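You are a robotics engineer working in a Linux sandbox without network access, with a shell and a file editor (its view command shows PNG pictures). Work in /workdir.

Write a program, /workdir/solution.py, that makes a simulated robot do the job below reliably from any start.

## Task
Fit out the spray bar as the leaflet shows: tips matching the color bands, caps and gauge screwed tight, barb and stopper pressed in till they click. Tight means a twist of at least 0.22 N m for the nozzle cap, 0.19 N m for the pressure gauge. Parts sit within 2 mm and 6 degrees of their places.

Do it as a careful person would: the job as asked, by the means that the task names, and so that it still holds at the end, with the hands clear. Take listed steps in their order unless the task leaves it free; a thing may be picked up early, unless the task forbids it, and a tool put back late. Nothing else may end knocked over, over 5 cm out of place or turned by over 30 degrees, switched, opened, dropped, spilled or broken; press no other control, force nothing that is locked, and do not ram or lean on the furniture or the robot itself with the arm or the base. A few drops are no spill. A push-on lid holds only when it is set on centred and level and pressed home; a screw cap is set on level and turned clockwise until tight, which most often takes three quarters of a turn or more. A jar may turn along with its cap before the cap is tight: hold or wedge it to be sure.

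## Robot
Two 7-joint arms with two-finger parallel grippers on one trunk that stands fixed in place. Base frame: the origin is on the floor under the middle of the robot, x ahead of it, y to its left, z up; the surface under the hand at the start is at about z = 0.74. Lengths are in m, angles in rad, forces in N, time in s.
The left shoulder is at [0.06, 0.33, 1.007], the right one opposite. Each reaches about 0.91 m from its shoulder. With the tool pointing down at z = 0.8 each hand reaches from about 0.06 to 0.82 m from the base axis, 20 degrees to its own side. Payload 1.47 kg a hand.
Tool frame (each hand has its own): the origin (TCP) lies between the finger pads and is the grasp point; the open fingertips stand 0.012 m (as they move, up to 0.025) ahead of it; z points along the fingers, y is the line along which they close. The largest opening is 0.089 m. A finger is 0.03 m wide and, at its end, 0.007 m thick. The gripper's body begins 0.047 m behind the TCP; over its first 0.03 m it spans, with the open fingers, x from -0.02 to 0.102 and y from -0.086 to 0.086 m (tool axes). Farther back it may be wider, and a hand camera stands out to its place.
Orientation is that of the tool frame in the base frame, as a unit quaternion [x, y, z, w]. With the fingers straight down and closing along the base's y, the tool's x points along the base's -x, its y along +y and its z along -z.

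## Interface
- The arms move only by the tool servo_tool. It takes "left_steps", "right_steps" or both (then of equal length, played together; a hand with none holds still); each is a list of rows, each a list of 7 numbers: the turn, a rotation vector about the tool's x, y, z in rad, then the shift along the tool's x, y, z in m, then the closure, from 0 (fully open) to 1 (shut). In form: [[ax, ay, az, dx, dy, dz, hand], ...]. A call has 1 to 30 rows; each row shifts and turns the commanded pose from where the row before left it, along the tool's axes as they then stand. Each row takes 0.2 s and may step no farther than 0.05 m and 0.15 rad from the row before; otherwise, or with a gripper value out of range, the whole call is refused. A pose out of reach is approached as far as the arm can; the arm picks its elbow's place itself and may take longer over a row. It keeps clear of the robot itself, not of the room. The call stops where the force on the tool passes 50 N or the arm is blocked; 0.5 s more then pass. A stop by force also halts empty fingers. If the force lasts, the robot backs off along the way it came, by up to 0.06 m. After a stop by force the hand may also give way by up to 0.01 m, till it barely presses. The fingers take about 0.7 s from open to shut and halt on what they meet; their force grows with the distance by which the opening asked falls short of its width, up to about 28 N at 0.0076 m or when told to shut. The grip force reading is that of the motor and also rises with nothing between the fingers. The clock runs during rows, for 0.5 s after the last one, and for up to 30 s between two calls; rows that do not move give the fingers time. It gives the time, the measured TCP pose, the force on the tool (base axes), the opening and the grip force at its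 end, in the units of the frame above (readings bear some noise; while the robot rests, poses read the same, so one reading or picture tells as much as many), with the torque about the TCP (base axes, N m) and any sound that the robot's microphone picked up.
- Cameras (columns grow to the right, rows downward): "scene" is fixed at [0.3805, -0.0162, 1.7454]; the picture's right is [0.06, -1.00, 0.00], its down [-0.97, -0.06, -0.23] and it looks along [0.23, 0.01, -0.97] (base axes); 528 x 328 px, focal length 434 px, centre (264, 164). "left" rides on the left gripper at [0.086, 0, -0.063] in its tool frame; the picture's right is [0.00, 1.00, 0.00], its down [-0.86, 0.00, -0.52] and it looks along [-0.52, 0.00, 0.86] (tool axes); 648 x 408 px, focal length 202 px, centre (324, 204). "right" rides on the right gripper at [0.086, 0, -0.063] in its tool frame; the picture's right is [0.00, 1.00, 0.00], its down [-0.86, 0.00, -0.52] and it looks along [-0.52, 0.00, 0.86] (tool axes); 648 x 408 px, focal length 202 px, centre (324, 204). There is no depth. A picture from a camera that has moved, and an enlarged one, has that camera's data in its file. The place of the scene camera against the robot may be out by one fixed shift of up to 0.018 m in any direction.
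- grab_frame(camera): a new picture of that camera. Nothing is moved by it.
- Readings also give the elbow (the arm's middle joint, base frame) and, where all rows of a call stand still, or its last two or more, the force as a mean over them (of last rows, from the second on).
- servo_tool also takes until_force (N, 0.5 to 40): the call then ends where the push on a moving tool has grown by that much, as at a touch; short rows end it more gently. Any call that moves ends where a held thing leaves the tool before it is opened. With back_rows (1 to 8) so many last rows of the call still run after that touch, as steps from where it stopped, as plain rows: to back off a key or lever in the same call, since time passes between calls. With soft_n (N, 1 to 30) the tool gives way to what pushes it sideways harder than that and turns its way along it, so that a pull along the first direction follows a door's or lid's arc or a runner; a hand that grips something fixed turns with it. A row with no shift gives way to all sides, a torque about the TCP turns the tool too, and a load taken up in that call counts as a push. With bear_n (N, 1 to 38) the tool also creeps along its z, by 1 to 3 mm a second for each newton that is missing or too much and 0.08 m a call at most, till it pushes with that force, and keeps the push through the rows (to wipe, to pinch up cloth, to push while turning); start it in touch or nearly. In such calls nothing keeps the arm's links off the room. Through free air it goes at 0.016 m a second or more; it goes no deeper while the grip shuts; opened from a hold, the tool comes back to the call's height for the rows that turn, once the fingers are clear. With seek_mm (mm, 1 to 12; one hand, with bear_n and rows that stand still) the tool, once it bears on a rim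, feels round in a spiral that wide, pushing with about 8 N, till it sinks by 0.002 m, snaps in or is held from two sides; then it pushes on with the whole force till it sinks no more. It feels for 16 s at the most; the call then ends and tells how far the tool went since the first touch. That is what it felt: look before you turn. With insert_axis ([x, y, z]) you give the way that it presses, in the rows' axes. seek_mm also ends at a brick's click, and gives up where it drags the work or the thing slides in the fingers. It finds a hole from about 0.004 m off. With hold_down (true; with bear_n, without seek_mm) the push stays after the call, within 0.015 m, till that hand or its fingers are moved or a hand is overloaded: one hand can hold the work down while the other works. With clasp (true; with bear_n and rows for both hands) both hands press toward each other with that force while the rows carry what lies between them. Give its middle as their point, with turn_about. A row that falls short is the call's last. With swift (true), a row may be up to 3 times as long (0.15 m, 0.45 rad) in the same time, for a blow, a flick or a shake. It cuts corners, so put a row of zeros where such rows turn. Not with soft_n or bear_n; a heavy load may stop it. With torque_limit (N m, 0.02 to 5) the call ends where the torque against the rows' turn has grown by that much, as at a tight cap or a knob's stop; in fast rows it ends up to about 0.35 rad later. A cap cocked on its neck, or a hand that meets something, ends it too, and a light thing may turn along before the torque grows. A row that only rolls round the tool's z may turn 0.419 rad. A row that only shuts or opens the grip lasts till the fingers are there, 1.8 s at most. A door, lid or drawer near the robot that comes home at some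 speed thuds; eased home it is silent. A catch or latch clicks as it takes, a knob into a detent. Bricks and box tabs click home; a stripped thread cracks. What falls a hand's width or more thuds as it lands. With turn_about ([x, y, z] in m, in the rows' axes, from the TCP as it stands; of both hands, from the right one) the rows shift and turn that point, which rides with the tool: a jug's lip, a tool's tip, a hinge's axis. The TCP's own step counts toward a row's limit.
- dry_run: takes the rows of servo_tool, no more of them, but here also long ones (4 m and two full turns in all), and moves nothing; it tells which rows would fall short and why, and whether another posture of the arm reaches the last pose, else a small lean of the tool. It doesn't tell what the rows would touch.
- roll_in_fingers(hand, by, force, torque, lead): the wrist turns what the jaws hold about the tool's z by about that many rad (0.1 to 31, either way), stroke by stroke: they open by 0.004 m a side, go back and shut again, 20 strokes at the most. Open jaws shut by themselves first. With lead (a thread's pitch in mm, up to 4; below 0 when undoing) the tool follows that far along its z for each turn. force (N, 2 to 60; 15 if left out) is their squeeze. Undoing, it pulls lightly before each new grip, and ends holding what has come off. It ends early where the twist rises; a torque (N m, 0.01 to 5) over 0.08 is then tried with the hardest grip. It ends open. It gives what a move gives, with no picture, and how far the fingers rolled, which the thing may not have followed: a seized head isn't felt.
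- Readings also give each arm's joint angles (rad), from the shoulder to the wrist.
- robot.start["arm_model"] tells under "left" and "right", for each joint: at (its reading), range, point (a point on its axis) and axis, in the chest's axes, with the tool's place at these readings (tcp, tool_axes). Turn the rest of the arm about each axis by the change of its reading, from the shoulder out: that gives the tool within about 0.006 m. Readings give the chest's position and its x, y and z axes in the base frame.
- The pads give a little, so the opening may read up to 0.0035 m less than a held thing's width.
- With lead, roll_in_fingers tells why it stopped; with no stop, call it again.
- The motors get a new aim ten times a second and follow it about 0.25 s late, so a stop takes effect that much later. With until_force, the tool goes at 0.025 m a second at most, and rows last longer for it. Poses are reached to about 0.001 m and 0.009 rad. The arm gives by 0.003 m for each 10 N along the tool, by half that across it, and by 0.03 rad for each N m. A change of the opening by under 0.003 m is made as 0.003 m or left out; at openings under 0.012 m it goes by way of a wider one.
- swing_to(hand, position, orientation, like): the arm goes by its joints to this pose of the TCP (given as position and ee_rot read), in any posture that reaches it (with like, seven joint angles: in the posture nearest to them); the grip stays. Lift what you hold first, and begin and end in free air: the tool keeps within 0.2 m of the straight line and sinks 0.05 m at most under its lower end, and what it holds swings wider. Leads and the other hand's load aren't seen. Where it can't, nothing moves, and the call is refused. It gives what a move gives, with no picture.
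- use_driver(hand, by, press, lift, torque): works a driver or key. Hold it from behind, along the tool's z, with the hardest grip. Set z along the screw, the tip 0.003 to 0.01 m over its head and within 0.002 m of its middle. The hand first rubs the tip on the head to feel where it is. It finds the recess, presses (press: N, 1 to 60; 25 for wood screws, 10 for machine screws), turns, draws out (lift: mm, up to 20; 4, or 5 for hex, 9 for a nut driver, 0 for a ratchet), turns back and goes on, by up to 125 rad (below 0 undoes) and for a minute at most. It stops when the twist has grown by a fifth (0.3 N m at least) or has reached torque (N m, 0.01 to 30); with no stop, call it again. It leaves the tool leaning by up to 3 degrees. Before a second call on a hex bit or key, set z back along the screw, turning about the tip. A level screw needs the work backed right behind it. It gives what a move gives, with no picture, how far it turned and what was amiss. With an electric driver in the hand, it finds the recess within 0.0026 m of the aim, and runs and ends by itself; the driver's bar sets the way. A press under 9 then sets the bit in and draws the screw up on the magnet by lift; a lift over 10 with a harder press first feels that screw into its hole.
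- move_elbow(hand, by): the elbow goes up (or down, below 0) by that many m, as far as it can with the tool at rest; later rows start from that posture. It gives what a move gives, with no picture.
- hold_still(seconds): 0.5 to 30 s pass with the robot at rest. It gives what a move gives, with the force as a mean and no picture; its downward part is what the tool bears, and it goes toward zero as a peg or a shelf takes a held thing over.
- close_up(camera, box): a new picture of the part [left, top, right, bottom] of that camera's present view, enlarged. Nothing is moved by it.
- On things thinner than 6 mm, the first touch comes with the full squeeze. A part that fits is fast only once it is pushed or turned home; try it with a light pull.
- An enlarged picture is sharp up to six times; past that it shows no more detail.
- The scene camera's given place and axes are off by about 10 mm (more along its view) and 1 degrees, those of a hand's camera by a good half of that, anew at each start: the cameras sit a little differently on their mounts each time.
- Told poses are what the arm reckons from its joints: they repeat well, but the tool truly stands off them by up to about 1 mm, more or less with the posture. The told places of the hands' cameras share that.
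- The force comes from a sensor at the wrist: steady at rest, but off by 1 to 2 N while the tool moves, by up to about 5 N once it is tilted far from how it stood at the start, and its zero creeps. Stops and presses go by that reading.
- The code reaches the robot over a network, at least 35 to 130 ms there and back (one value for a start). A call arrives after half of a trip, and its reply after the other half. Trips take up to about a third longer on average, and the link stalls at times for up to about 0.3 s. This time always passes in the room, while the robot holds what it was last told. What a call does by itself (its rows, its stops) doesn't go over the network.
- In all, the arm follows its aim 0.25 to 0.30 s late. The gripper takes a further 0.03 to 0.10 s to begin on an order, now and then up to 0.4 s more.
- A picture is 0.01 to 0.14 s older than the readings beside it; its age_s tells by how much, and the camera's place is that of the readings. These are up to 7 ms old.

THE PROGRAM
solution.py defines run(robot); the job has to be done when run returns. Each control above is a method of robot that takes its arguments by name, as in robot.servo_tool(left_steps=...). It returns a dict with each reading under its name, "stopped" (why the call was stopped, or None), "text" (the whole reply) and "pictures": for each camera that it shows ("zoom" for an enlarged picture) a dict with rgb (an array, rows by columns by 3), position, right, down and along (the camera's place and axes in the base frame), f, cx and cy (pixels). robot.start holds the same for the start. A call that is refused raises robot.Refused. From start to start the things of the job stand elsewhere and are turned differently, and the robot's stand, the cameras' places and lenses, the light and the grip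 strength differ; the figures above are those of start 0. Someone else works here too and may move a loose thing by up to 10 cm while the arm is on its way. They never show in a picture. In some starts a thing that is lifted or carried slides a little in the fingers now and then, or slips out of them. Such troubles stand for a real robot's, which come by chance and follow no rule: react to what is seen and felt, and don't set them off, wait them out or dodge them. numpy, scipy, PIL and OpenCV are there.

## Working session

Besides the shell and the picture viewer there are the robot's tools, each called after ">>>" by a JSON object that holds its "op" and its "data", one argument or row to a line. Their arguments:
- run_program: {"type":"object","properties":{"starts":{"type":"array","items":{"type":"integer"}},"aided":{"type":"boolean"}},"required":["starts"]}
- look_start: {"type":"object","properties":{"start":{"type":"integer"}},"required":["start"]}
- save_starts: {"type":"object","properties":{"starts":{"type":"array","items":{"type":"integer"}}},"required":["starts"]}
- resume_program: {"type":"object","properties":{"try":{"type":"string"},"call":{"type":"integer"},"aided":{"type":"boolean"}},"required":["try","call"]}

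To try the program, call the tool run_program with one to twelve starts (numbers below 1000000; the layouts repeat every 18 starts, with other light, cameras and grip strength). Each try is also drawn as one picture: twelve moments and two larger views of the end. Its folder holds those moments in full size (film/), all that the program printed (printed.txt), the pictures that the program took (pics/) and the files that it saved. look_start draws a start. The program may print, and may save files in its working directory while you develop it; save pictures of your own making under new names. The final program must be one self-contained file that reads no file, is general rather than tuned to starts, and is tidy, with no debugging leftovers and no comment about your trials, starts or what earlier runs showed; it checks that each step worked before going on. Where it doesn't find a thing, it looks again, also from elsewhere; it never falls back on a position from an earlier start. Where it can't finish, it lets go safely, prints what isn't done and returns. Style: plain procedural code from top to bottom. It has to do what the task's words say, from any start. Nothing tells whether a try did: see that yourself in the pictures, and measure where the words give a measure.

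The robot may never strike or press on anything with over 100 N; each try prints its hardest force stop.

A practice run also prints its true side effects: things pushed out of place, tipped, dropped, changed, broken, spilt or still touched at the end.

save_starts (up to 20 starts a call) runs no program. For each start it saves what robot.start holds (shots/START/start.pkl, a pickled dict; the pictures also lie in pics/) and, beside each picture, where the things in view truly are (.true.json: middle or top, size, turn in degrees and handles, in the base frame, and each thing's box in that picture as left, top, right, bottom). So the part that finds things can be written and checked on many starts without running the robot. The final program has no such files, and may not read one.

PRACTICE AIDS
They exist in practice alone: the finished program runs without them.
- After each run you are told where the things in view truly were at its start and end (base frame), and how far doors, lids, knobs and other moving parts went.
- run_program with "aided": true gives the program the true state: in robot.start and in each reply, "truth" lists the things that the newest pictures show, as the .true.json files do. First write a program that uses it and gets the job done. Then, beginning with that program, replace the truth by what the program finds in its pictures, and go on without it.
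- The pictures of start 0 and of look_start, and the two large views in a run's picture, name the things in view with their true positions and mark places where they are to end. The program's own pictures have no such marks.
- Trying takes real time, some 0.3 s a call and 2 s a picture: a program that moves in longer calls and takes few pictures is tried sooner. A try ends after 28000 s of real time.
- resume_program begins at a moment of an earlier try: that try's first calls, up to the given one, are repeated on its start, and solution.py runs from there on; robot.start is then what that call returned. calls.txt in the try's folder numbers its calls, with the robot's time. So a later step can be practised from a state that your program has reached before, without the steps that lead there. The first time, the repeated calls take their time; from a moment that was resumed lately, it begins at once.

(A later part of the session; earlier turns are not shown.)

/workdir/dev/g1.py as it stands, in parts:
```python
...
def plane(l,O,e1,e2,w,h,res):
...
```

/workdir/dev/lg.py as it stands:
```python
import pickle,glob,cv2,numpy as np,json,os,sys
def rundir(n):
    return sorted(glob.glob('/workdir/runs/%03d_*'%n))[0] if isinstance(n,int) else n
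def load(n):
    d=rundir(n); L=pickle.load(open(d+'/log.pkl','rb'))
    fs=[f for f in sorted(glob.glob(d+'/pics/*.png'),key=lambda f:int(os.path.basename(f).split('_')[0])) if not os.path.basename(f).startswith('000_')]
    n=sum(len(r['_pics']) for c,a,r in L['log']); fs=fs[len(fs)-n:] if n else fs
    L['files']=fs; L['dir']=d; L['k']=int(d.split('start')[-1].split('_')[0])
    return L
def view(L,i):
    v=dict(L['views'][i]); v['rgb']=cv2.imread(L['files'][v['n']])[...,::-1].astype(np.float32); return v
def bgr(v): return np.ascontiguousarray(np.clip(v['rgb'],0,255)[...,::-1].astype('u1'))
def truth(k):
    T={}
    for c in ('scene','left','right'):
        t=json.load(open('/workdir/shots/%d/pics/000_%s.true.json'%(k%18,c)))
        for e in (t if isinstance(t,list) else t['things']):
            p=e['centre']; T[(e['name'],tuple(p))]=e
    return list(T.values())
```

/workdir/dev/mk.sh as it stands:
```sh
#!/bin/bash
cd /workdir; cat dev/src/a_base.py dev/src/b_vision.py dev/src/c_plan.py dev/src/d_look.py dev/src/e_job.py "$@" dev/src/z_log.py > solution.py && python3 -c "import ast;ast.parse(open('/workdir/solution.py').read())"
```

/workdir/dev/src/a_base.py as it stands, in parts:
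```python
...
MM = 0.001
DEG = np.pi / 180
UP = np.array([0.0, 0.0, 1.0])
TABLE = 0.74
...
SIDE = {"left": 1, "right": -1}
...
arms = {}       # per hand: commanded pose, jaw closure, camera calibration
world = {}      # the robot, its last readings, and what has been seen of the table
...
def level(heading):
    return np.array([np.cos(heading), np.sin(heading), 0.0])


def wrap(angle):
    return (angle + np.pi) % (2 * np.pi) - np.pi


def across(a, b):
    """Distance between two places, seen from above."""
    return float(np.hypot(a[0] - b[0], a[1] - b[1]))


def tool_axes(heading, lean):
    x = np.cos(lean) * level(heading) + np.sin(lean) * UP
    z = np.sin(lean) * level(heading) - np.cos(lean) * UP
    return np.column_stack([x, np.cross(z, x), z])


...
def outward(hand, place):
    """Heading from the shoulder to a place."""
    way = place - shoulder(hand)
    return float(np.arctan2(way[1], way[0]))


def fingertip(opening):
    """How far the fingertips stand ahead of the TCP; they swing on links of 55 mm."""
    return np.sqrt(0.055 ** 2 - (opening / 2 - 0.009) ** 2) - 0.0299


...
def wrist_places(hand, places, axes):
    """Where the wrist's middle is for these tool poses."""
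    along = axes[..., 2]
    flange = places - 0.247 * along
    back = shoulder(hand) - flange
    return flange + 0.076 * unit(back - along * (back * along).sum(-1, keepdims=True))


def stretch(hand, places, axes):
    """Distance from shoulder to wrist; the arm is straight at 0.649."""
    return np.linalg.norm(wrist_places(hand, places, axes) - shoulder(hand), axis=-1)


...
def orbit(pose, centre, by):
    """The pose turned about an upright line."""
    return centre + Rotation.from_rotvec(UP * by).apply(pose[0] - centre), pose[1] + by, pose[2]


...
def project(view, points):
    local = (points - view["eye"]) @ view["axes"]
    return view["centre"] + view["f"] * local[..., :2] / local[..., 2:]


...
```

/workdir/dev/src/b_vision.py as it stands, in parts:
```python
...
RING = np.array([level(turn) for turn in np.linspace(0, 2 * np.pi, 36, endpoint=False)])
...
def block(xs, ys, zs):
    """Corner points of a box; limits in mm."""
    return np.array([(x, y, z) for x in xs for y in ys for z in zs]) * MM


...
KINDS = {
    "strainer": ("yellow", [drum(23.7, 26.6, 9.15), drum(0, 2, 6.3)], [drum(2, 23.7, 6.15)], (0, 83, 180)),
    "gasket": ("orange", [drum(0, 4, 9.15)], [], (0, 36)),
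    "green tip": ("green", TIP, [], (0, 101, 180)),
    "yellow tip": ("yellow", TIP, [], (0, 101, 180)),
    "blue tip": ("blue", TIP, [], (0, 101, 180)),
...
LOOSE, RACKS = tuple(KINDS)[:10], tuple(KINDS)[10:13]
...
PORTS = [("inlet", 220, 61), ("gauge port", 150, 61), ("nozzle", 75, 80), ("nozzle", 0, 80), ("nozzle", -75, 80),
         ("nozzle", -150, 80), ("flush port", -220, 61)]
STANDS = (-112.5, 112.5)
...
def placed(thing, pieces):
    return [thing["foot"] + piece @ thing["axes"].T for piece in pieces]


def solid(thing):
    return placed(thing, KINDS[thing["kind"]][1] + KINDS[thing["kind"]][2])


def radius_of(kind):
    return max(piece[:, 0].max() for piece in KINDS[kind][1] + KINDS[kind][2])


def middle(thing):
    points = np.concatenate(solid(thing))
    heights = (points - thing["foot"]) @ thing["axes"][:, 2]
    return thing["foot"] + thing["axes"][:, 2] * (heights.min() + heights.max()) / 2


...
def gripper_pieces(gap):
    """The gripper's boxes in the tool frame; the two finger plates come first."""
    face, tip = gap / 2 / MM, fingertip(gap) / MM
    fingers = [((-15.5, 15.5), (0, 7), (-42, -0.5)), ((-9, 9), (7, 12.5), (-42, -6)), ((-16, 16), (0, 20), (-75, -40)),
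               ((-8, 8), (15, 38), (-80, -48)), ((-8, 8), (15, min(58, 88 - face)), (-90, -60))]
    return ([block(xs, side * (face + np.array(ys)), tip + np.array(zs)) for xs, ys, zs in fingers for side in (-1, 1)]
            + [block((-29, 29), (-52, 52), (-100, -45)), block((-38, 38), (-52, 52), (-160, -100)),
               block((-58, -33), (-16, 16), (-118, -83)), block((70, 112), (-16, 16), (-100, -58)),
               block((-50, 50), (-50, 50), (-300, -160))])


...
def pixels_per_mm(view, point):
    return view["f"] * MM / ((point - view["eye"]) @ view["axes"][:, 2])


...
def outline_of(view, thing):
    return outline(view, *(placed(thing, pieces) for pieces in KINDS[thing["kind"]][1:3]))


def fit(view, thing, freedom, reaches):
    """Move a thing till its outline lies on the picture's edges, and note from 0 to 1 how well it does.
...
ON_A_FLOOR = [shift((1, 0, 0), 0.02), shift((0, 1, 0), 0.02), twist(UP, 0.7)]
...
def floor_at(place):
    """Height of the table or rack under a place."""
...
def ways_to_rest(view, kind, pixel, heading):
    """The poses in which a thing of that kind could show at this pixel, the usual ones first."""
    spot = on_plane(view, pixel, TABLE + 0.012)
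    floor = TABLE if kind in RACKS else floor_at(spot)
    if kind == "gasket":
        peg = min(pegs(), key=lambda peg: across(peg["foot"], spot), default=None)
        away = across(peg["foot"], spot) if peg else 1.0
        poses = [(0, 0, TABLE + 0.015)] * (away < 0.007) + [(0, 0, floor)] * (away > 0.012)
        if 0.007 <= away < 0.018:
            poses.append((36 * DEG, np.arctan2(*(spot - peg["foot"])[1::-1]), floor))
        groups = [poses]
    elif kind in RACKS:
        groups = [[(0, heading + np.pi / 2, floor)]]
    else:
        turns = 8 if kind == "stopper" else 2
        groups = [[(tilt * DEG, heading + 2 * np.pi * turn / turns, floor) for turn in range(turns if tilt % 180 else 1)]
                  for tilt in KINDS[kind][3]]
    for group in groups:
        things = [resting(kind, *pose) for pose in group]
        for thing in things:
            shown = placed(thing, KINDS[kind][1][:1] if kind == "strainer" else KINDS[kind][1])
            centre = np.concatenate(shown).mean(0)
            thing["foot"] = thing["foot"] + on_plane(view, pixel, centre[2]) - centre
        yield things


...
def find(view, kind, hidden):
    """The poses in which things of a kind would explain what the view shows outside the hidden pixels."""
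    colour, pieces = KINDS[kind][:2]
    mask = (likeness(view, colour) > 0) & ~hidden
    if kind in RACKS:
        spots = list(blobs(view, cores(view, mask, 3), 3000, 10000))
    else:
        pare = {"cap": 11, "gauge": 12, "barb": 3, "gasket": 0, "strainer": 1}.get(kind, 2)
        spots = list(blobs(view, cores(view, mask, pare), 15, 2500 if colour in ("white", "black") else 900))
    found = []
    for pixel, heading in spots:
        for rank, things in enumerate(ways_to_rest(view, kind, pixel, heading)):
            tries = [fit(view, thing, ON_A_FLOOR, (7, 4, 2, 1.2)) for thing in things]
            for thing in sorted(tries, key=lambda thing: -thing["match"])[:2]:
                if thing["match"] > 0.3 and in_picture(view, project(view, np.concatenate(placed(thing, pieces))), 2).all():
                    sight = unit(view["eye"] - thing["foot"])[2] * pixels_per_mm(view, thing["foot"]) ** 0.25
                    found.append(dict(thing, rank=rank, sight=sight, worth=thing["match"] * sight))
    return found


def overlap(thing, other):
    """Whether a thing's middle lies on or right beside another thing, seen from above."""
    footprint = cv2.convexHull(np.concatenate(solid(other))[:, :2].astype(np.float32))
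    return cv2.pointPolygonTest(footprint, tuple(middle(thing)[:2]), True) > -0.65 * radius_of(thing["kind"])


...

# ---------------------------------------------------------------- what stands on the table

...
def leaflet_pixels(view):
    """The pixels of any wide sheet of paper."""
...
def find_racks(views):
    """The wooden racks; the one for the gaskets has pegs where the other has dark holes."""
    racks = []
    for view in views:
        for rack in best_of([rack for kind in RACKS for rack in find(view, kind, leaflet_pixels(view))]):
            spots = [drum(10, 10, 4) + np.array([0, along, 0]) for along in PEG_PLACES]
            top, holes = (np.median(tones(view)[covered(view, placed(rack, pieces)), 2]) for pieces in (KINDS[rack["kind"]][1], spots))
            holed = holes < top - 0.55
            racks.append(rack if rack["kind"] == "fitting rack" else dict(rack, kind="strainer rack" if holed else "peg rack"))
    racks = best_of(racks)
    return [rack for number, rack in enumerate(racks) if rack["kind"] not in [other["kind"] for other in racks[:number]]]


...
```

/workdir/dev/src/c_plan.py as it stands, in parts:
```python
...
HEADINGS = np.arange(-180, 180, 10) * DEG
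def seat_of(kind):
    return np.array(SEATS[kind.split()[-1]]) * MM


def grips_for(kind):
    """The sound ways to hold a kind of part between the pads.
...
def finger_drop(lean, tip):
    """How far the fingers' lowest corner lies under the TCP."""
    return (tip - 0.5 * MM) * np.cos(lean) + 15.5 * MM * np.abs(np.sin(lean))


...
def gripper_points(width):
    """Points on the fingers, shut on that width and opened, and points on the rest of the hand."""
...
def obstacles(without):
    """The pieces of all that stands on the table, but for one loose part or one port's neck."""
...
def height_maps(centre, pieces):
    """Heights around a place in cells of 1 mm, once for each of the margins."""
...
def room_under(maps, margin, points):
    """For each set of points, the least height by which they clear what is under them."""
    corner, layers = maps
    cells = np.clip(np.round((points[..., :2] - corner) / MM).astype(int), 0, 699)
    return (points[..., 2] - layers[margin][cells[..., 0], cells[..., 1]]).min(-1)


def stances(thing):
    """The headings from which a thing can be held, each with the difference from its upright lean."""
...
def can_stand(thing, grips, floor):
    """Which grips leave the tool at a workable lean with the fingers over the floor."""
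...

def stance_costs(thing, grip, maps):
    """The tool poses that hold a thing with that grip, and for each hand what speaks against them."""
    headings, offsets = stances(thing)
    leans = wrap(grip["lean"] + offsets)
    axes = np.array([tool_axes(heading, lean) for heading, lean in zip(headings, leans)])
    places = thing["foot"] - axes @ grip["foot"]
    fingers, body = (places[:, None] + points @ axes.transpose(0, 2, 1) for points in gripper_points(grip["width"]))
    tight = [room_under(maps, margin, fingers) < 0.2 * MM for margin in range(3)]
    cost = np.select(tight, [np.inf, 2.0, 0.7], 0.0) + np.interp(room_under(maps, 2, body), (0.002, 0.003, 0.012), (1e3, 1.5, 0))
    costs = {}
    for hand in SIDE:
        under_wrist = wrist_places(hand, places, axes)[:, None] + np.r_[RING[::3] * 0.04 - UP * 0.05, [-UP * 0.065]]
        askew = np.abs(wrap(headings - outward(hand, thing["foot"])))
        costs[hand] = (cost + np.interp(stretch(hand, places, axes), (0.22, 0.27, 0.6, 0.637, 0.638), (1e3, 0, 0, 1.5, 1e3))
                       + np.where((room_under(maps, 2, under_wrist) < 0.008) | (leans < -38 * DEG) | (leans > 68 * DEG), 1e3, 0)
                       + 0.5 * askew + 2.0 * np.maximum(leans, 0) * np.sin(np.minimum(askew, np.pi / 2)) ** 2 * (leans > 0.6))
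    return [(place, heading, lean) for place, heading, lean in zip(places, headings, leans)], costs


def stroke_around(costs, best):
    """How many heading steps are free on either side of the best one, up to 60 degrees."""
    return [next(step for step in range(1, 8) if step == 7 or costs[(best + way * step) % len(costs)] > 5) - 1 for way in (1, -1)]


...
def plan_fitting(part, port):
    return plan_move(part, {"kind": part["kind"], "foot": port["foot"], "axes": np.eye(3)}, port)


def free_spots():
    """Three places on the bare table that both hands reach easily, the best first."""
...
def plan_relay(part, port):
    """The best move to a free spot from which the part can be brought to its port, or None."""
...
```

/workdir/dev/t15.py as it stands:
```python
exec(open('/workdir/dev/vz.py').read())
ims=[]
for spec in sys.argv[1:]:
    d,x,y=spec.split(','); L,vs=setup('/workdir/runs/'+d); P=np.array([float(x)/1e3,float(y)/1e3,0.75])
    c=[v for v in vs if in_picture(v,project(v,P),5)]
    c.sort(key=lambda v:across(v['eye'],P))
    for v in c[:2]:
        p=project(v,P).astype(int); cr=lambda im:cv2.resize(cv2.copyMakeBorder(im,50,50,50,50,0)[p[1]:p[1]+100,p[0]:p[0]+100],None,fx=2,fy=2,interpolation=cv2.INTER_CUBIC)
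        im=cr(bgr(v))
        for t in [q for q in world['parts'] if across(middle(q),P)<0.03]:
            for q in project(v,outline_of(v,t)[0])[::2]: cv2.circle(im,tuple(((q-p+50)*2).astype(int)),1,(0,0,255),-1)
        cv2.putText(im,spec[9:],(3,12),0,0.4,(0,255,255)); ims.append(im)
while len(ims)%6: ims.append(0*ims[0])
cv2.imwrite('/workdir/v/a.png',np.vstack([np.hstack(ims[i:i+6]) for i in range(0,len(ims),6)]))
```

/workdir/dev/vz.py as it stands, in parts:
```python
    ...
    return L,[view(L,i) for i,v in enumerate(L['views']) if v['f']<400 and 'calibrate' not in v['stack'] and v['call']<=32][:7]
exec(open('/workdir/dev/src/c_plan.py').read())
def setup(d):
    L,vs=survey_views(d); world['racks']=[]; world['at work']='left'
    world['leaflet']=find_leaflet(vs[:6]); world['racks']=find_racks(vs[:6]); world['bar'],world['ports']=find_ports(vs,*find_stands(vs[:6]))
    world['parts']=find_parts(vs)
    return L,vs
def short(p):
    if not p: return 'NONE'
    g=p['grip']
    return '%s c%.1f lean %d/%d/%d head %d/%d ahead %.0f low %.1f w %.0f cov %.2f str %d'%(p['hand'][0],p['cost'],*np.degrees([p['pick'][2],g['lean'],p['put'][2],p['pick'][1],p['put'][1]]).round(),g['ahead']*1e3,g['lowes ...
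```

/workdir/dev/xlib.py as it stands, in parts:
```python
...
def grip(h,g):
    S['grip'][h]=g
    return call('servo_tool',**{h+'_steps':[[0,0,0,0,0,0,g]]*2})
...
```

View /workdir/v/a.png

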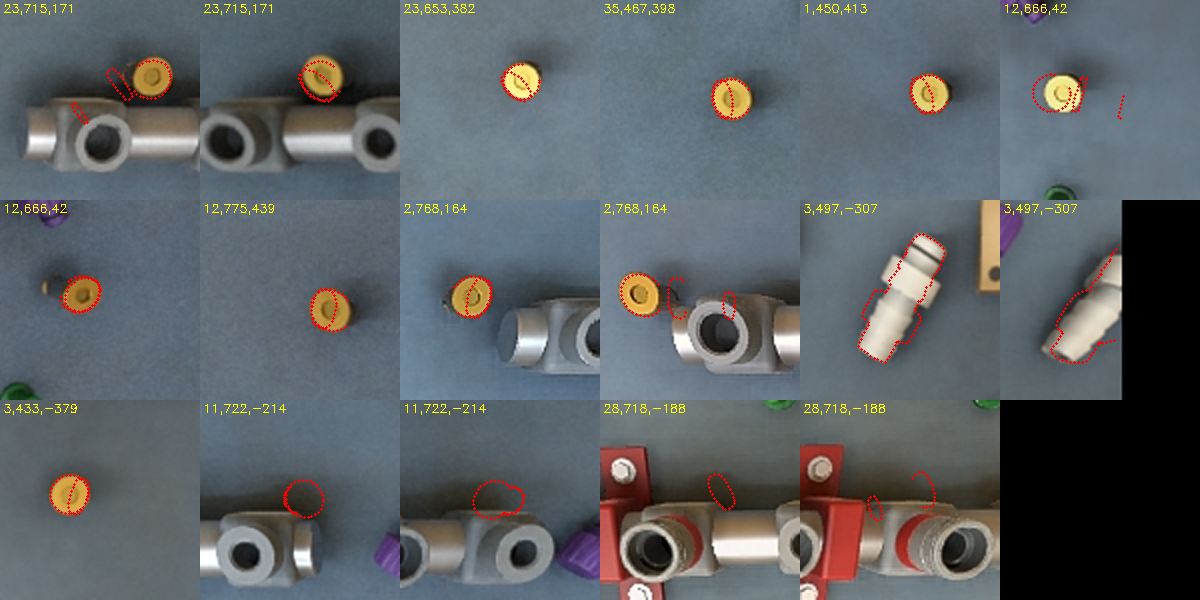

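```bash
cd /workdir && python3 - <<'EOF'
p='dev/src/b_vision.py'; s=open(p).read()
s=s.replace('''            shown = placed(thing, KINDS[kind][1][:1] if kind == "strainer" else KINDS[kind][1])
            centre = np.concatenate(shown).mean(0)
''','''            centre = placed(thing, KINDS[kind][1])[0].mean(0) if KINDS[kind][2] else middle(thing)
''')
s=s.replace('''found.append(dict(thing, rank=rank, sight=sight, worth=thing["match"] * sight))''','''found.append(dict(thing, rank=rank, worth=thing["match"] * sight, view=view, pixel=pixel))''')
a=s.index('def overlap('); b=s.index('# ---------------------------------------------------------------- what stands')
s=s[:a]+'''def inside(point, points):
    """How far a point lies inside the hull of some points in the plane."""
    return cv2.pointPolygonTest(cv2.convexHull(points.astype(np.float32)), (point[0], point[1]), True)


def overlap(thing, other):
    """Whether a thing's middle lies on or right beside another thing, seen from above."""
    return inside(middle(thing), np.concatenate(solid(other))[:, :2]) > -0.65 * radius_of(thing["kind"])


def best_of(things):
    """The things whose place on the table and in the picture no better seen one takes."""
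    kept = []
    for thing in sorted(things, key=lambda thing: -thing["worth"]):
        view, pixel = thing.pop("view"), thing.pop("pixel")
        if not any(overlap(thing, other) or inside(pixel, project(view, np.concatenate(solid(other)))) > 0 for other in kept):
            kept.append(thing)
    return kept


'''+s[b:]
s=s.replace('''        for rack in best_of([rack for kind in RACKS for rack in find(view, kind, leaflet_pixels(view))]):
''','''        for rack in [rack for kind in RACKS for rack in find(view, kind, leaflet_pixels(view))]:
''')
open(p,'w').write(s)
EOF
cat > dev/t17.py <<'EOF'
exec(open('/workdir/dev/vz.py').read())
import glob,copy
D={}
for d in sorted(glob.glob('/workdir/runs/010_*'))+['/workdir/runs/011_start0']+sorted(glob.glob('/workdir/runs/017_*')):
    L,vs=setup(d); from collections import Counter
    c=Counter(p['kind'] for p in world['parts']); odd={k:c[k] for k in LOOSE if c[k]!=(4 if k in('strainer','gasket','cap') else 1)}
    print(L['k'],odd,[r['kind'][0] for r in world['racks']],'barb %.2f'%[p['agreed'] for p in world['parts'] if p['kind']=='barb'][0],end='; ')
    D[L['k']%18]=copy.deepcopy({k:world[k] for k in('bar','ports','parts','racks','leaflet','at work')})
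pickle.dump(D,open('/workdir/dev/layouts.pkl','wb'))
EOF
python3 dev/t17.py
cat > dev/t18.py <<'EOF'
exec(open('/workdir/dev/vz.py').read())
D=pickle.load(open('/workdir/dev/layouts.pkl','rb'))
for k in (map(int,sys.argv[1:]) if sys.argv[1:] else sorted(D)):
    world.update(D[k]); P=world['ports']; t=time.time(); out=[]
    steps=[(kind if kind!='tip' else p['band']+' tip',p) for kind in('strainer','gasket','tip','cap') for p in P[2:6]]+[('gauge',P[1]),('barb',P[0]),('stopper',P[6])]
    for kind,port in steps:
        c=sorted([p for p in world['parts'] if p['kind']==kind],key=lambda p:-p['agreed'])[:1 if 'tip' in kind or port['kind']!='nozzle' else 4-sum(h['kind']==kind for q in P for h in q['holds'])]
        c.sort(key=lambda p:-middle(p)[1]); best=None
        for part in c:
            plan=plan_fitting(part,port)
            if plan and (not best or plan['cost']<best[1]['cost']): best=(part,plan)
            if plan and plan['cost']<5: break
        part=best[0] if best else c[0]; m=middle(part)*1e3
        if not best or best[1]['cost']>5:
            r=plan_relay(part,port); tilt=np.degrees(np.arccos(part['axes'][2,2].clip(-1,1)))
            out.append('\n   %s(%.0f,%.0f t%.0f h%.0f) direct %s | relay %s'%(kind,m[0],m[1],tilt,np.degrees(np.arctan2(part['axes'][1,2],part['axes'][0,2])),best and '%.1f l%d'%(best[1]['cost'],round(np.degrees(best[1]['put'][2]))),r and '%.1f t%d'%(r['cost'],round(np.degrees(np.arccos(r['rest']['axes'][2,2].clip(-1,1)))))))
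        world['parts']=[p for p in world['parts'] if p is not part]
        port['holds'].append({'kind':kind,'foot':port['foot']-UP*seat_of(kind)[0],'axes':np.eye(3)})
    print(k,'%.0fs'%(time.time()-t),''.join(out),flush=True)
EOF
python3 dev/t18.py
```

```text
1 {} ['f', 'p', 's'] barb 0.72; 11 {'yellow tip': 2} ['f', 'p', 's'] barb 0.72; 12 {} ['p', 'f', 's'] barb 0.73; 2 {'gasket': 5, 'red tip': 2} ['f', 'p', 's'] barb 0.71; 3 {} ['p', 'f', 's'] barb 0.71; 8 {} ['p', 'f', 's'] barb 0.69; 0 {'strainer': 5} ['f', 'p', 's'] barb 0.59; 22 {} ['p', 'f', 's'] barb 0.74; 23 {} ['p', 'f', 's'] barb 0.65; 24 {} ['p', 'f', 's'] barb 0.75; 25 {} ['f', 'p', 's'] barb 0.74; 27 {} ['p', 'f', 's'] barb 0.68; 28 {'strainer': 5} ['p', 'f', 's'] barb 0.73; 29 {} ['f', 'p', 's'] barb 0.71; 31 {} ['p', 'f', 's'] barb 0.75; 32 {} ['p', 'f', 's'] barb 0.72; 33 {} ['f', 'p', 's'] barb 0.69; 34 {} ['f', 'p', 's'] barb 0.70; 35 {} ['p', 'f', 's'] barb 0.77; 0 8s 
   barb(663,-60 t97 h-65) direct None | relay None
1 10s 
   cap(734,-221 t0 h0) direct None | relay None
   barb(425,-358 t97 h-123) direct None | relay 5.6 t0
2 1s 
3 3s 
4 6s 
   barb(654,-455 t97 h106) direct 6.6 l65 | relay 3.6 t0
5 9s 
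   strainer(726,153 t0 h0) direct None | relay 2.9 t0
   stopper(613,-224 t90 h-154) direct 5.1 l65 | relay 3.8 t0
6 2s 
   stopper(629,0 t90 h-25) direct None | relay 4.9 t90
7 2s 
   barb(727,-315 t97 h159) direct 5.7 l60 | relay 3.7 t0
8 20s 
   strainer(799,-11 t0 h0) direct None | relay None
   cap(718,-20 t0 h0) direct 5.4 l15 | relay 5.7 t0
   barb(694,-448 t97 h18) direct None | relay 4.9 t97
9 2s 
   stopper(588,2 t90 h-147) direct 5.2 l65 | relay 2.6 t0
10 4s 
   barb(545,1 t97 h-22) direct None | relay 4.3 t97
   stopper(665,26 t90 h-116) direct None | relay None
11 3s 
   barb(467,-151 t97 h-97) direct 5.4 l60 | relay 3.3 t0
   stopper(699,-267 t90 h147) direct None | relay 6.7 t90
12 7s 
   gasket(691,168 t0 h0) direct 5.1 l40 | relay 6.0 t0
   yellow tip(779,64 t0 h0) direct None | relay None
   stopper(720,79 t90 h36) direct None | relay 5.3 t90
13 6s 
   stopper(764,-351 t90 h101) direct None | relay 8.0 t90
14 4s 
   barb(630,-206 t97 h30) direct None | relay 4.8 t97
15 4s 
   gasket(589,53 t0 h0) direct 5.8 l45 | relay 7.2 t0
   stopper(675,-149 t90 h4) direct None | relay 6.4 t90
16 5s 
   yellow tip(770,180 t0 h0) direct 7.8 l25 | relay 4.7 t0
   stopper(676,-222 t90 h168) direct 5.0 l65 | relay 3.5 t0
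17 2s 
   stopper(482,-189 t90 h136) direct 6.9 l55 | relay 5.2 t0
```

```bash
cd /workdir && cat > dev/t19.py <<'EOF'
exec(open('/workdir/dev/vz.py').read())
import glob
ims=[]
def crop(v,P,things):
    im=bgr(v)
    for t in things:
        for q in project(v,outline_of(v,t)[0])[::2]: cv2.circle(im,tuple(q.astype(int)),1,(0,0,255),-1)
    p=project(v,P).astype(int); s=int(22*pixels_per_mm(v,P)); return cv2.resize(cv2.copyMakeBorder(im,s,s,s,s,0)[p[1]:p[1]+2*s,p[0]:p[0]+2*s],(170,170),interpolation=cv2.INTER_AREA)
for d in sorted(glob.glob('/workdir/runs/017_*'))[::2]:
    L=load(d); w,a,e=pickle.loads(L['chk'][max(L['chk'])]); world.update(w); arms.update(a)
    for i,x in enumerate(L['views']):
        if x['f']>1100 and x['call']>30:
            v=view(L,i); port=min(world['ports'],key=lambda p:np.linalg.norm(project(v,p['foot'])-(324,204)))
            s=fit(v,port,ON_A_FLOOR[:2],(3,1.5,0.8,0.4)); im=crop(v,s['foot'],[s]); cv2.putText(im,'%.2f %s'%(s['match'],((s['foot']-port['foot'])[:2]*1e3).round(1)),(2,12),0,0.4,(0,255,255)); ims.append(im)
L=load(11)
for i,x in enumerate(L['views']):
    if x['f']>1100 and x['call']>30:
        v=view(L,i); ims.append(cv2.resize(bgr(v)[:,120:528],(170,170),interpolation=cv2.INTER_AREA))
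while len(ims)%8: ims.append(0*ims[0])
cv2.imwrite('/workdir/v/a.png',np.vstack([np.hstack(ims[i:i+8]) for i in range(0,len(ims),8)]))
EOF
python3 dev/t19.py
```

```text
(no output)
```

View /workdir/v/a.png

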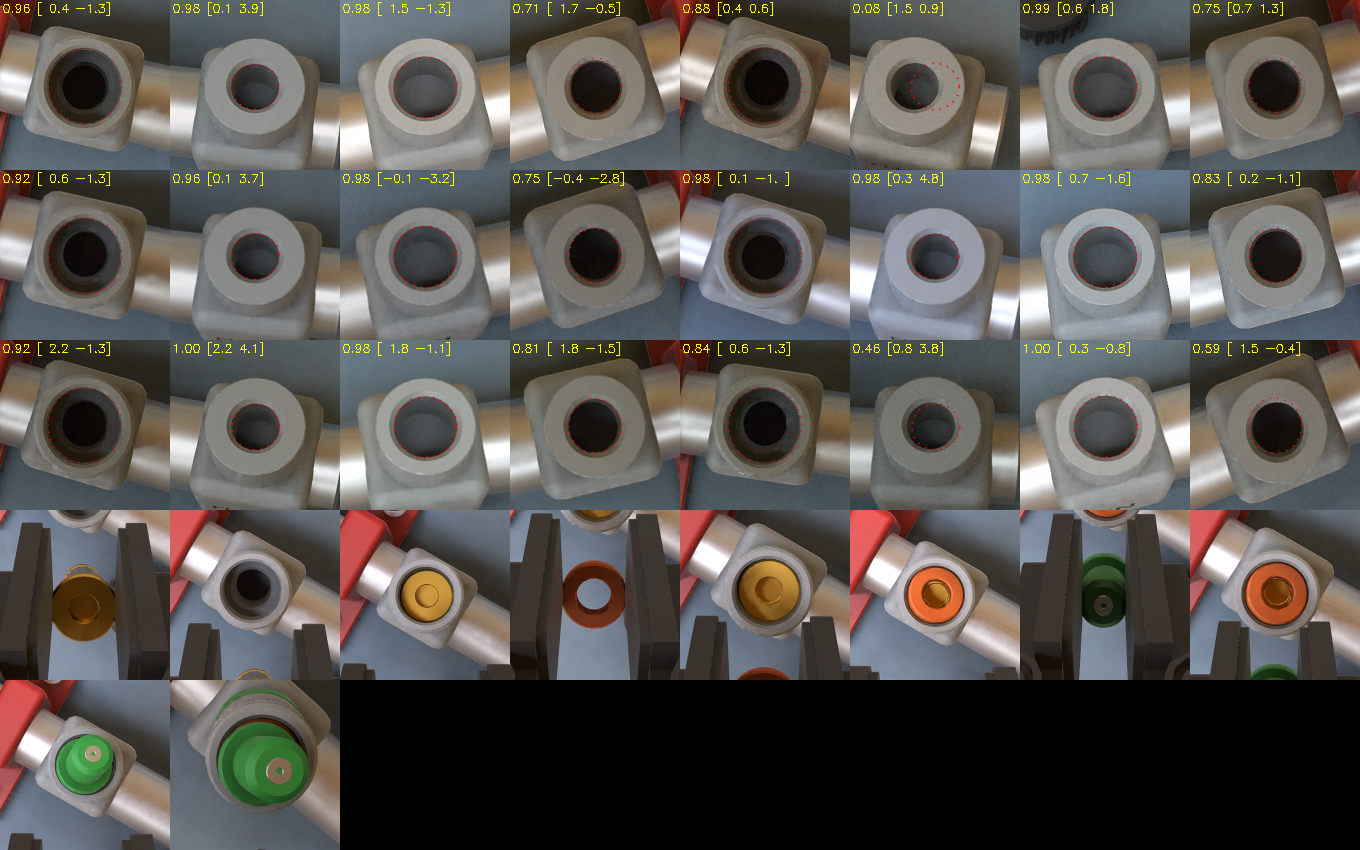

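```bash
cd /workdir && python3 - <<'EOF'
p='dev/src/b_vision.py'; s=open(p).read()
s=s.replace('("flush port", -220, 61)','("flush port", -215, 61)')
s=s.replace('''            + [block((-29, 29), (-52, 52), (-100, -45)), block((-38, 38), (-52, 52), (-160, -100)),
               block((-58, -33), (-16, 16), (-118, -83)), block((70, 112), (-16, 16), (-100, -58)),
               block((-50, 50), (-50, 50), (-300, -160))])''','''            + [block((-20, 22), (-52, 52), (-77, -47)), block((-29, 29), (-52, 52), (-100, -77)),
               block((-38, 38), (-52, 52), (-160, -100)), block((-58, -33), (-16, 16), (-118, -83)),
               block((22, 112), (-16, 16), (-100, -57)), block((-50, 50), (-50, 50), (-300, -160))])''')
open(p,'w').write(s)
p='dev/src/c_plan.py'; s=open(p).read()
a=s.index('def stance_costs('); b=s.index('def stroke_around(')
s=s[:a]+'''def pose_costs(places, headings, leans, width, maps):
    """For each hand, what speaks against gripping something that wide in each of these tool poses."""
    axes = np.array([tool_axes(heading, lean) for heading, lean in zip(headings, leans)])
    fingers, body = (places[:, None] + points @ axes.transpose(0, 2, 1) for points in gripper_points(width))
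    tight = [room_under(maps, margin, fingers) < 0.2 * MM for margin in range(3)]
    cost = (np.select(tight, [1e3, 2.0, 0.7], 0.0) + np.interp(room_under(maps, 2, body), (0.002, 0.003, 0.012), (3, 1.5, 0))
            + 1e3 * ((room_under(maps, 1, body) < 0.002) | (leans < -38 * DEG) | (leans > 68 * DEG)))
    costs = {}
    for hand in SIDE:
        under_wrist = wrist_places(hand, places, axes)[:, None] + np.r_[RING[::3] * 0.04 - UP * 0.05, [-UP * 0.065]]
        askew = np.abs(wrap(headings - outward(hand, places.mean(0))))
        costs[hand] = (cost + np.interp(stretch(hand, places, axes), (0.22, 0.27, 0.6, 0.637, 0.638), (1e3, 0, 0, 1.5, 1e3))
                       + 1e3 * (room_under(maps, 2, under_wrist) < 0.008)
                       + 0.5 * askew + 2.0 * np.maximum(leans, 0) * np.sin(np.minimum(askew, np.pi / 2)) ** 2 * (leans > 0.6))
        for place, heading, lean in arms[hand]["failed"]:
            costs[hand] += 2.0 * ((np.linalg.norm(places - place, axis=1) < 0.02)
                                  & (np.abs(wrap(headings - heading)) + np.abs(leans - lean) < 16 * DEG))
    return costs


def stance_costs(thing, grip, maps):
    """The tool poses that hold a thing with that grip, and their costs."""
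    headings, offsets = stances(thing)
    leans = wrap(grip["lean"] + offsets)
    places = thing["foot"] - np.array([tool_axes(heading, lean) for heading, lean in zip(headings, leans)]) @ grip["foot"]
    return list(zip(places, headings, leans)), pose_costs(places, headings, leans, grip["width"], maps)


'''+s[b:]
s+='''

def plan_pinch(part):
    """For a crowded part: any hold across its middle by which it can be carried to a free spot, or None."""
    centre, points, floor = middle(part), np.concatenate(solid(part)), floor_at(middle(part))
    here, spot = height_maps(centre, obstacles(part)), np.r_[free_spots()[0], centre[2] + TABLE - floor]
    grid = np.meshgrid(np.arange(-30, 61, 5) * DEG, np.arange(-12, 13, 3) * MM, np.arange(2, 21, 3) * MM)
    leans, sideways, back = (values.ravel() for values in grid)
    best = {"cost": 14.0}
    for heading in np.arange(-90, 91, 10) * DEG:
        spread = (points - centre) @ level(heading + np.pi / 2)
        width = round(np.ptp(spread), 3)
        tip = fingertip(width)
        pinched = centre + level(heading + np.pi / 2) * (spread.max() + spread.min()) / 2
        places = pinched - np.array([tool_axes(heading, lean) @ (x, 0, tip - z) for lean, x, z in zip(leans, sideways, back)])
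        over = places[:, 2] - finger_drop(leans, tip) > floor + 0.5 * MM
        if not over.any():
            continue
        edge = np.minimum(0.015 - np.abs(sideways), back)[over]
        costs = pose_costs(places[over], np.full(over.sum(), heading), leans[over], width, here)
        for hand in SIDE:
            cost = costs[hand] + np.interp(edge, (0.002, 0.008), (4, 0)) + np.abs(leans[over]) + width / 0.04
            if cost.min() < best["cost"]:
                index = np.flatnonzero(over)[cost.argmin()]
                best = {"cost": cost.min(), "hand": hand, "pick": (places[index], heading, leans[index]),
                        "grip": {"width": width, "tip": tip, "loose": True}}
    if "hand" not in best:
        return None
    turn = np.clip(wrap(2 * (outward(best["hand"], spot) - stances(part)[0][0])) / 2, -1.2, 1.2) * (len(stances(part)[0]) == 2)
    put = orbit((best["pick"][0] + spot - centre, *best["pick"][1:]), spot, turn)
    spin = Rotation.from_rotvec(UP * turn).as_matrix()
    return dict(best, put=put, rest=dict(part, foot=spot + spin @ (part["foot"] - centre), axes=spin @ part["axes"]))
'''
open(p,'w').write(s)
p='dev/t18.py'; s=open(p).read()
s=s.replace("world.update(D[k]);","world.update(D[k]); arms.update({h:{'failed':[]} for h in SIDE});")
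s=s.replace("        world['parts']=[p for p","""            if not r or r['cost']>7:
                q=plan_pinch(part); out.append(' | pinch %s'%(q and '%.1f %s h%d l%d w%.0f -> %s'%(q['cost'],q['hand'],*np.degrees(q['pick'][1:]).round(),q['grip']['width']*1e3,np.degrees(q['put'][1]).round())))
        world['parts']=[p for p""")
open(p,'w').write(s)
EOF
python3 dev/t17.py >/dev/null; python3 dev/t18.py
```

```text
0 11s 
   barb(663,-60 t97 h-65) direct None | relay None | pinch 7.3 left h-20 l20 w51 -> 8.0
1 8s 
   cap(734,-221 t0 h0) direct 7.9 l0 | relay 7.7 t0 | pinch None
   barb(425,-358 t97 h-123) direct None | relay 5.6 t97
2 2s 
3 4s 
4 7s 
   barb(654,-455 t97 h106) direct 6.7 l65 | relay 3.6 t0
5 13s 
   strainer(726,153 t0 h0) direct None | relay 2.9 t0
   stopper(613,-224 t90 h-154) direct 5.1 l65 | relay 3.8 t0
6 2s 
   stopper(629,0 t90 h-25) direct None | relay 4.9 t90
7 3s 
   barb(727,-315 t97 h159) direct 5.8 l60 | relay 3.7 t0
8 29s 
   strainer(799,-11 t0 h0) direct 6.1 l25 | relay None | pinch None
   cap(718,-20 t0 h0) direct 5.9 l20 | relay 5.6 t0
   barb(694,-448 t97 h18) direct None | relay 4.8 t97
9 2s 
   stopper(588,2 t90 h-147) direct 5.2 l65 | relay 2.6 t0
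10 7s 
   barb(545,1 t97 h-22) direct None | relay 4.3 t97
   stopper(665,26 t90 h-116) direct None | relay None | pinch 5.4 left h0 l20 w34 -> 69.0
11 4s 
   barb(467,-151 t97 h-97) direct 5.4 l60 | relay 3.3 t0
   stopper(699,-267 t90 h147) direct None | relay 6.7 t90
12 11s 
   gasket(691,168 t0 h0) direct 5.1 l40 | relay 6.0 t0
   yellow tip(779,64 t0 h0) direct None | relay None | pinch None
   stopper(720,79 t90 h36) direct None | relay 5.3 t90
13 8s 
   stopper(764,-351 t90 h101) direct None | relay 8.0 t90 | pinch 0.9 right h0 l5 w32 -> -64.0
14 5s 
   barb(630,-206 t97 h30) direct None | relay 4.7 t97
15 6s 
   gasket(589,53 t0 h0) direct 5.8 l45 | relay 7.2 t0 | pinch 5.6 right h90 l0 w18 -> 90.0
   stopper(675,-149 t90 h4) direct None | relay 6.5 t90
16 8s 
   yellow tip(770,180 t0 h0) direct 6.8 l25 | relay 4.6 t0
   stopper(676,-222 t90 h168) direct 5.0 l65 | relay 3.5 t0
17 2s 
   stopper(482,-189 t90 h136) direct 6.8 l55 | relay 5.2 t0
```

```bash
cd /workdir && python3 dev/t15.py 010_start12,779,64 010_start8,799,-11 010_start1,734,-221 017_start28,665,26 011_start0,663,-60 017_start33,675,-149 && cat > dev/t16.py <<'EOF'
exec(open('/workdir/dev/vz.py').read())
print([e for e in truth(12) if 'yellow' in e['name']])
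D=pickle.load(open('/workdir/dev/layouts.pkl','rb')); world.update(D[12]); arms.update({h:{'failed':[]} for h in SIDE})
part=[p for p in world['parts'] if p['kind']=='yellow tip'][0]; print(part['foot'],world['bar']['foot'],[ (p['kind'],middle(p).round(3)) for p in world['parts'] if across(middle(p),part['foot'])<0.08])
grips=grips_for('yellow tip'); maps=height_maps(part['foot'],obstacles(part)); ok=can_stand(part,grips,TABLE); res=[]
for i in np.flatnonzero(ok):
    g={n:v[i] for n,v in grips.items()}
    if not 0<=g['lean']<1 or g['ahead']>0: continue
    H=HEADINGS[12:25]; axes=np.array([tool_axes(h,g['lean']) for h in H]); places=part['foot']-axes@g['foot']
    f,b=(places[:,None]+p@axes.transpose(0,2,1) for p in gripper_points(g['width']))
    st=np.minimum(*[stretch(h,places,axes) for h in SIDE]); rf=room_under(maps,0,f); rb=room_under(maps,1,b); rb0=room_under(maps,0,b)
    for j in range(len(H)):
        if st[j]<0.642 and rf[j]>0: res.append((round(np.degrees(H[j])),round(np.degrees(g['lean'])),round(g['ahead']*1e3),round(g['lowest']*1e3,1),round(g['width']*1e3),round(g['cover'],2),round(st[j],3),round(rb[j]*1e3),round(rb0[j]*1e3)))
print(len(res)); [print(r) for r in sorted(res,key=lambda r:-r[-1])[:12]]
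EOF
python3 dev/t16.py
```

```text
[{'name': 'yellow spray tip', 'centre': [0.779, 0.062, 0.75], 'size': [0.019, 0.019, 0.02], 'yaw': 36.0, 'tilt': 0, 'foot_top_z': [0.74, 0.76], 'box': [402, 274, 411, 284]}]
[0.77869812 0.06446975 0.74      ] [0.8   0.016 0.74 ] [('yellow tip', array([0.779, 0.064, 0.75 ])), ('stopper', array([0.72 , 0.079, 0.752]))]
0
```

View /workdir/v/a.png

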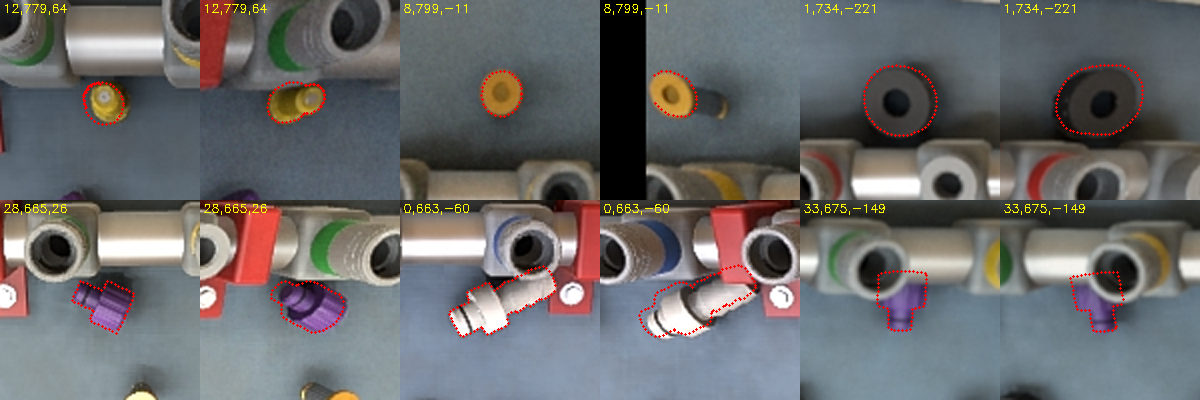

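```bash
cd /workdir && sed -i "s/or g\['ahead'\]>0: continue/or g['ahead']<0.008: continue/; s/^grips=grips_for/part['foot'][1]=0.062; grips=grips_for/" dev/t16.py && python3 dev/t16.py && cat >> dev/t16.py <<'EOF'
print(short(plan_fitting(part,world['ports'][3])),short(plan_relay(part,world['ports'][3])))
EOF
python3 dev/t16.py | tail -1
```

```text
[{'name': 'yellow spray tip', 'centre': [0.779, 0.062, 0.75], 'size': [0.019, 0.019, 0.02], 'yaw': 36.0, 'tilt': 0, 'foot_top_z': [0.74, 0.76], 'box': [402, 274, 411, 284]}]
[0.77869812 0.06446975 0.74      ] [0.8   0.016 0.74 ] [('yellow tip', array([0.779, 0.064, 0.75 ])), ('stopper', array([0.72 , 0.079, 0.752]))]
0
NONE NONE
```

```bash
cd /workdir && cat > dev/t16.py <<'EOF'
exec(open('/workdir/dev/vz.py').read())
D=pickle.load(open('/workdir/dev/layouts.pkl','rb')); world.update(D[12]); arms.update({h:{'failed':[]} for h in SIDE})
part=[p for p in world['parts'] if p['kind']=='yellow tip'][0]; part['foot'][1]=0.062
grips=grips_for('yellow tip'); maps=height_maps(part['foot'],obstacles(part)); ok=can_stand(part,grips,TABLE)
for l in range(0,50,5):
    m=ok&(np.abs(np.degrees(grips['lean'])-l)<1); i=np.flatnonzero(m); c=(grips['tip'][i]*np.sin(grips['lean'][i])+0.0155*np.cos(grips['lean'][i])-grips['ahead'][i])
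    j=i[c.argmin()]; print(l,'far corner past the axis %.1f'%(c.min()*1e3),{k:np.round(v[j]*1e3,1).tolist() for k,v in grips.items() if k in('ahead','lowest','width','cover')})
print(np.round((maps[1][0][350:366,326:378:2]-TABLE)*1e3).astype(int))
EOF
python3 dev/t16.py
```

```text
0 far corner past the axis 1.5 {'width': 18.4, 'cover': 555.6, 'ahead': 14.0, 'lowest': 0.5}
5 far corner past the axis 5.6 {'width': 13.0, 'cover': 376.9, 'ahead': 12.0, 'lowest': 5.6}
10 far corner past the axis 9.6 {'width': 13.0, 'cover': 442.2, 'ahead': 10.0, 'lowest': 5.6}
15 far corner past the axis 13.5 {'width': 13.0, 'cover': 488.7, 'ahead': 8.0, 'lowest': 5.6}
20 far corner past the axis 17.1 {'width': 13.0, 'cover': 504.7, 'ahead': 6.0, 'lowest': 5.6}
25 far corner past the axis 20.6 {'width': 13.0, 'cover': 501.7, 'ahead': 4.0, 'lowest': 5.6}
30 far corner past the axis 23.9 {'width': 13.0, 'cover': 587.7, 'ahead': 2.0, 'lowest': 4.5}
35 far corner past the axis 27.1 {'width': 13.0, 'cover': 586.9, 'ahead': 0.0, 'lowest': 4.5}
40 far corner past the axis 28.0 {'width': 13.0, 'cover': 302.4, 'ahead': 0.0, 'lowest': 5.5}
45 far corner past the axis 30.7 {'width': 13.0, 'cover': 438.1, 'ahead': -2.0, 'lowest': 4.5}
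[[ 0  0  0  0  0  0  0  0  0  0  0  0  0  0  0  0  0  0  0  0  0  0  0  0
   0  0]
 [ 0  0  0  0  0  0  0  0  0  0  0  0  0  0  0  0  0  0  0  0  0  0  0  0
   0  0]
 [ 0  0  0  0  0  0  0  0  0  0  0  0  0  0  0  0  0  0 43 43 43 43 43 43
  43 43]
 [ 0  0  0  0  0  0  0  0  0  0  0  0  0  0  0  0  0 43 43 43 43 43 43 43
  43 43]
 [ 0  0  0  0  0  0  0  0  0  0  0  0  0  0  0  0  0 43 43 43 43 43 43 43
  43 43]
 [ 0  0  0  0  0  0  0  0  0  0  0  0  0  0  0  0  0 43 43 43 43 43 43 43
  43 43]
 [33 33 33 33 33 33 33 33 33 33 33 33 33 33 33 33 33 43 43 43 43 43 43 43
  43 80]
 [33 33 33 33 33 33 33 33 33 33 33 33 33 33 33 33 33 43 43 43 43 43 43 43
  80 80]
 [33 33 33 33 33 33 33 33 33 33 33 33 33 33 33 33 33 43 43 43 43 43 43 80
  80 80]
 [33 33 33 33 33 33 33 33 33 33 33 33 33 33 33 33 33 43 43 43 43 43 80 80
  80 80]
 [39 39 39 39 39 39 39 39 39 39 39 39 39 39 39 39 39 43 43 43 43 80 80 80
  80 80]
 [39 39 39 39 39 39 39 39 39 39 39 39 39 39 39 39 39 43 43 43 43 80 80 80
  80 80]
 [39 39 39 39 39 39 39 39 39 39 39 39 39 39 39 39 39 43 43 43 80 80 80 80
  80 80]
 [39 39 39 39 39 39 39 39 39 39 39 39 39 39 39 39 39 43 43 43 80 80 80 80
  80 80]
 [39 39 39 39 39 39 39 39 39 39 39 39 39 39 39 39 39 43 43 43 80 80 80 80
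  80 80]
 [39 39 39 39 39 39 39 39 39 39 39 39 39 39 39 39 39 43 43 43 80 80 80 80
  80 80]]
```

```bash
cd /workdir && cat > dev/t16.py <<'EOF'
exec(open('/workdir/dev/vz.py').read())
D=pickle.load(open('/workdir/dev/layouts.pkl','rb')); world.update(D[12]); arms.update({h:{'failed':[]} for h in SIDE})
part=[p for p in world['parts'] if p['kind']=='yellow tip'][0]; part['foot'][1]=0.062
grips=grips_for('yellow tip'); maps=height_maps(part['foot'],obstacles(part)); ok=can_stand(part,grips,TABLE)
for l in range(0,45,5):
    m=ok&(np.abs(np.degrees(grips['lean'])-l)<1); i=np.flatnonzero(m); c=(grips['tip'][i]*np.sin(grips['lean'][i])+0.0155*np.cos(grips['lean'][i])+grips['ahead'][i])
    j=i[(c-grips['cover'][i]*1e-4).argmin()]; g={n:v[j] for n,v in grips.items()}
    H=HEADINGS[16:22]; axes=np.array([tool_axes(h,g['lean']) for h in H]); places=part['foot']-axes@g['foot']
    f,b=(places[:,None]+p@axes.transpose(0,2,1) for p in gripper_points(g['width']))
    print(l,'past %.1f'%(c.min()*1e3),[np.round(g[k]*1e3,1).tolist() for k in('ahead','lowest','width','cover')],np.minimum(*[stretch(h,places,axes) for h in SIDE]).round(3),(room_under(maps,0,f)*1e3).round(),(room_under(maps,1,b)*1e3).round())
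EOF
python3 dev/t16.py
```

```text
0 past 1.5 [-14.0, 0.5, 18.4, 555.6] [0.677 0.677 0.678 0.679 0.68  0.682] [-42. -42.   0.   0. -33. -38.] [-40. -40.  -8.  -8. -32. -32.]
5 past 3.6 [-14.0, 3.6, 13.0, 637.4] [0.656 0.656 0.658 0.661 0.665 0.669] [-37. -37. -37. -27. -27. -33.] [-34. -34.  -2.  -2. -27. -28.]
10 past 3.6 [-16.0, 2.6, 13.0, 462.5] [0.633 0.634 0.637 0.642 0.648 0.655] [-36. -36. -35. -25. -25. -31.] [-33.   4.  13.  -0. -27. -28.]
15 past 3.5 [-18.0, 0.6, 13.0, 325.7] [0.612 0.613 0.617 0.624 0.632 0.643] [-36. -35. -34. -24. -24. -30.] [-33.  15.  15.  15.  -1. -28.]
20 past 5.1 [-18.0, 0.6, 13.0, 444.5] [0.594 0.596 0.601 0.608 0.619 0.632] [-35. -33. -32. -32. -28. -28.] [  5.  14.  14.  14.   5. -27.]
25 past 6.6 [-18.0, 0.6, 13.0, 328.3] [0.578 0.58  0.585 0.594 0.607 0.622] [-34. -33. -31. -29. -29. -27.] [  7.  12.  12.  12.   7. -27.]
30 past 15.9 [-10.0, 4.5, 13.0, 302.1] [0.571 0.573 0.578 0.588 0.601 0.617] [-62. -60. -62. -60. -60. -27.] [-26.  11.  31.  11.  11. -27.]
35 past 19.1 [-8.0, 5.5, 13.0, 350.2] [0.56  0.562 0.568 0.578 0.593 0.611] [-62. -59. -61. -59. -59. -57.] [-24.  13.  33.  13.  13. -27.]
40 past 18.0 [-10.0, 5.5, 13.0, 303.2] [0.548 0.55  0.556 0.567 0.583 0.599] [-59. -57. -60. -57. -55. -55.] [ 13.  21.  21.  21.  12. -23.]
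```

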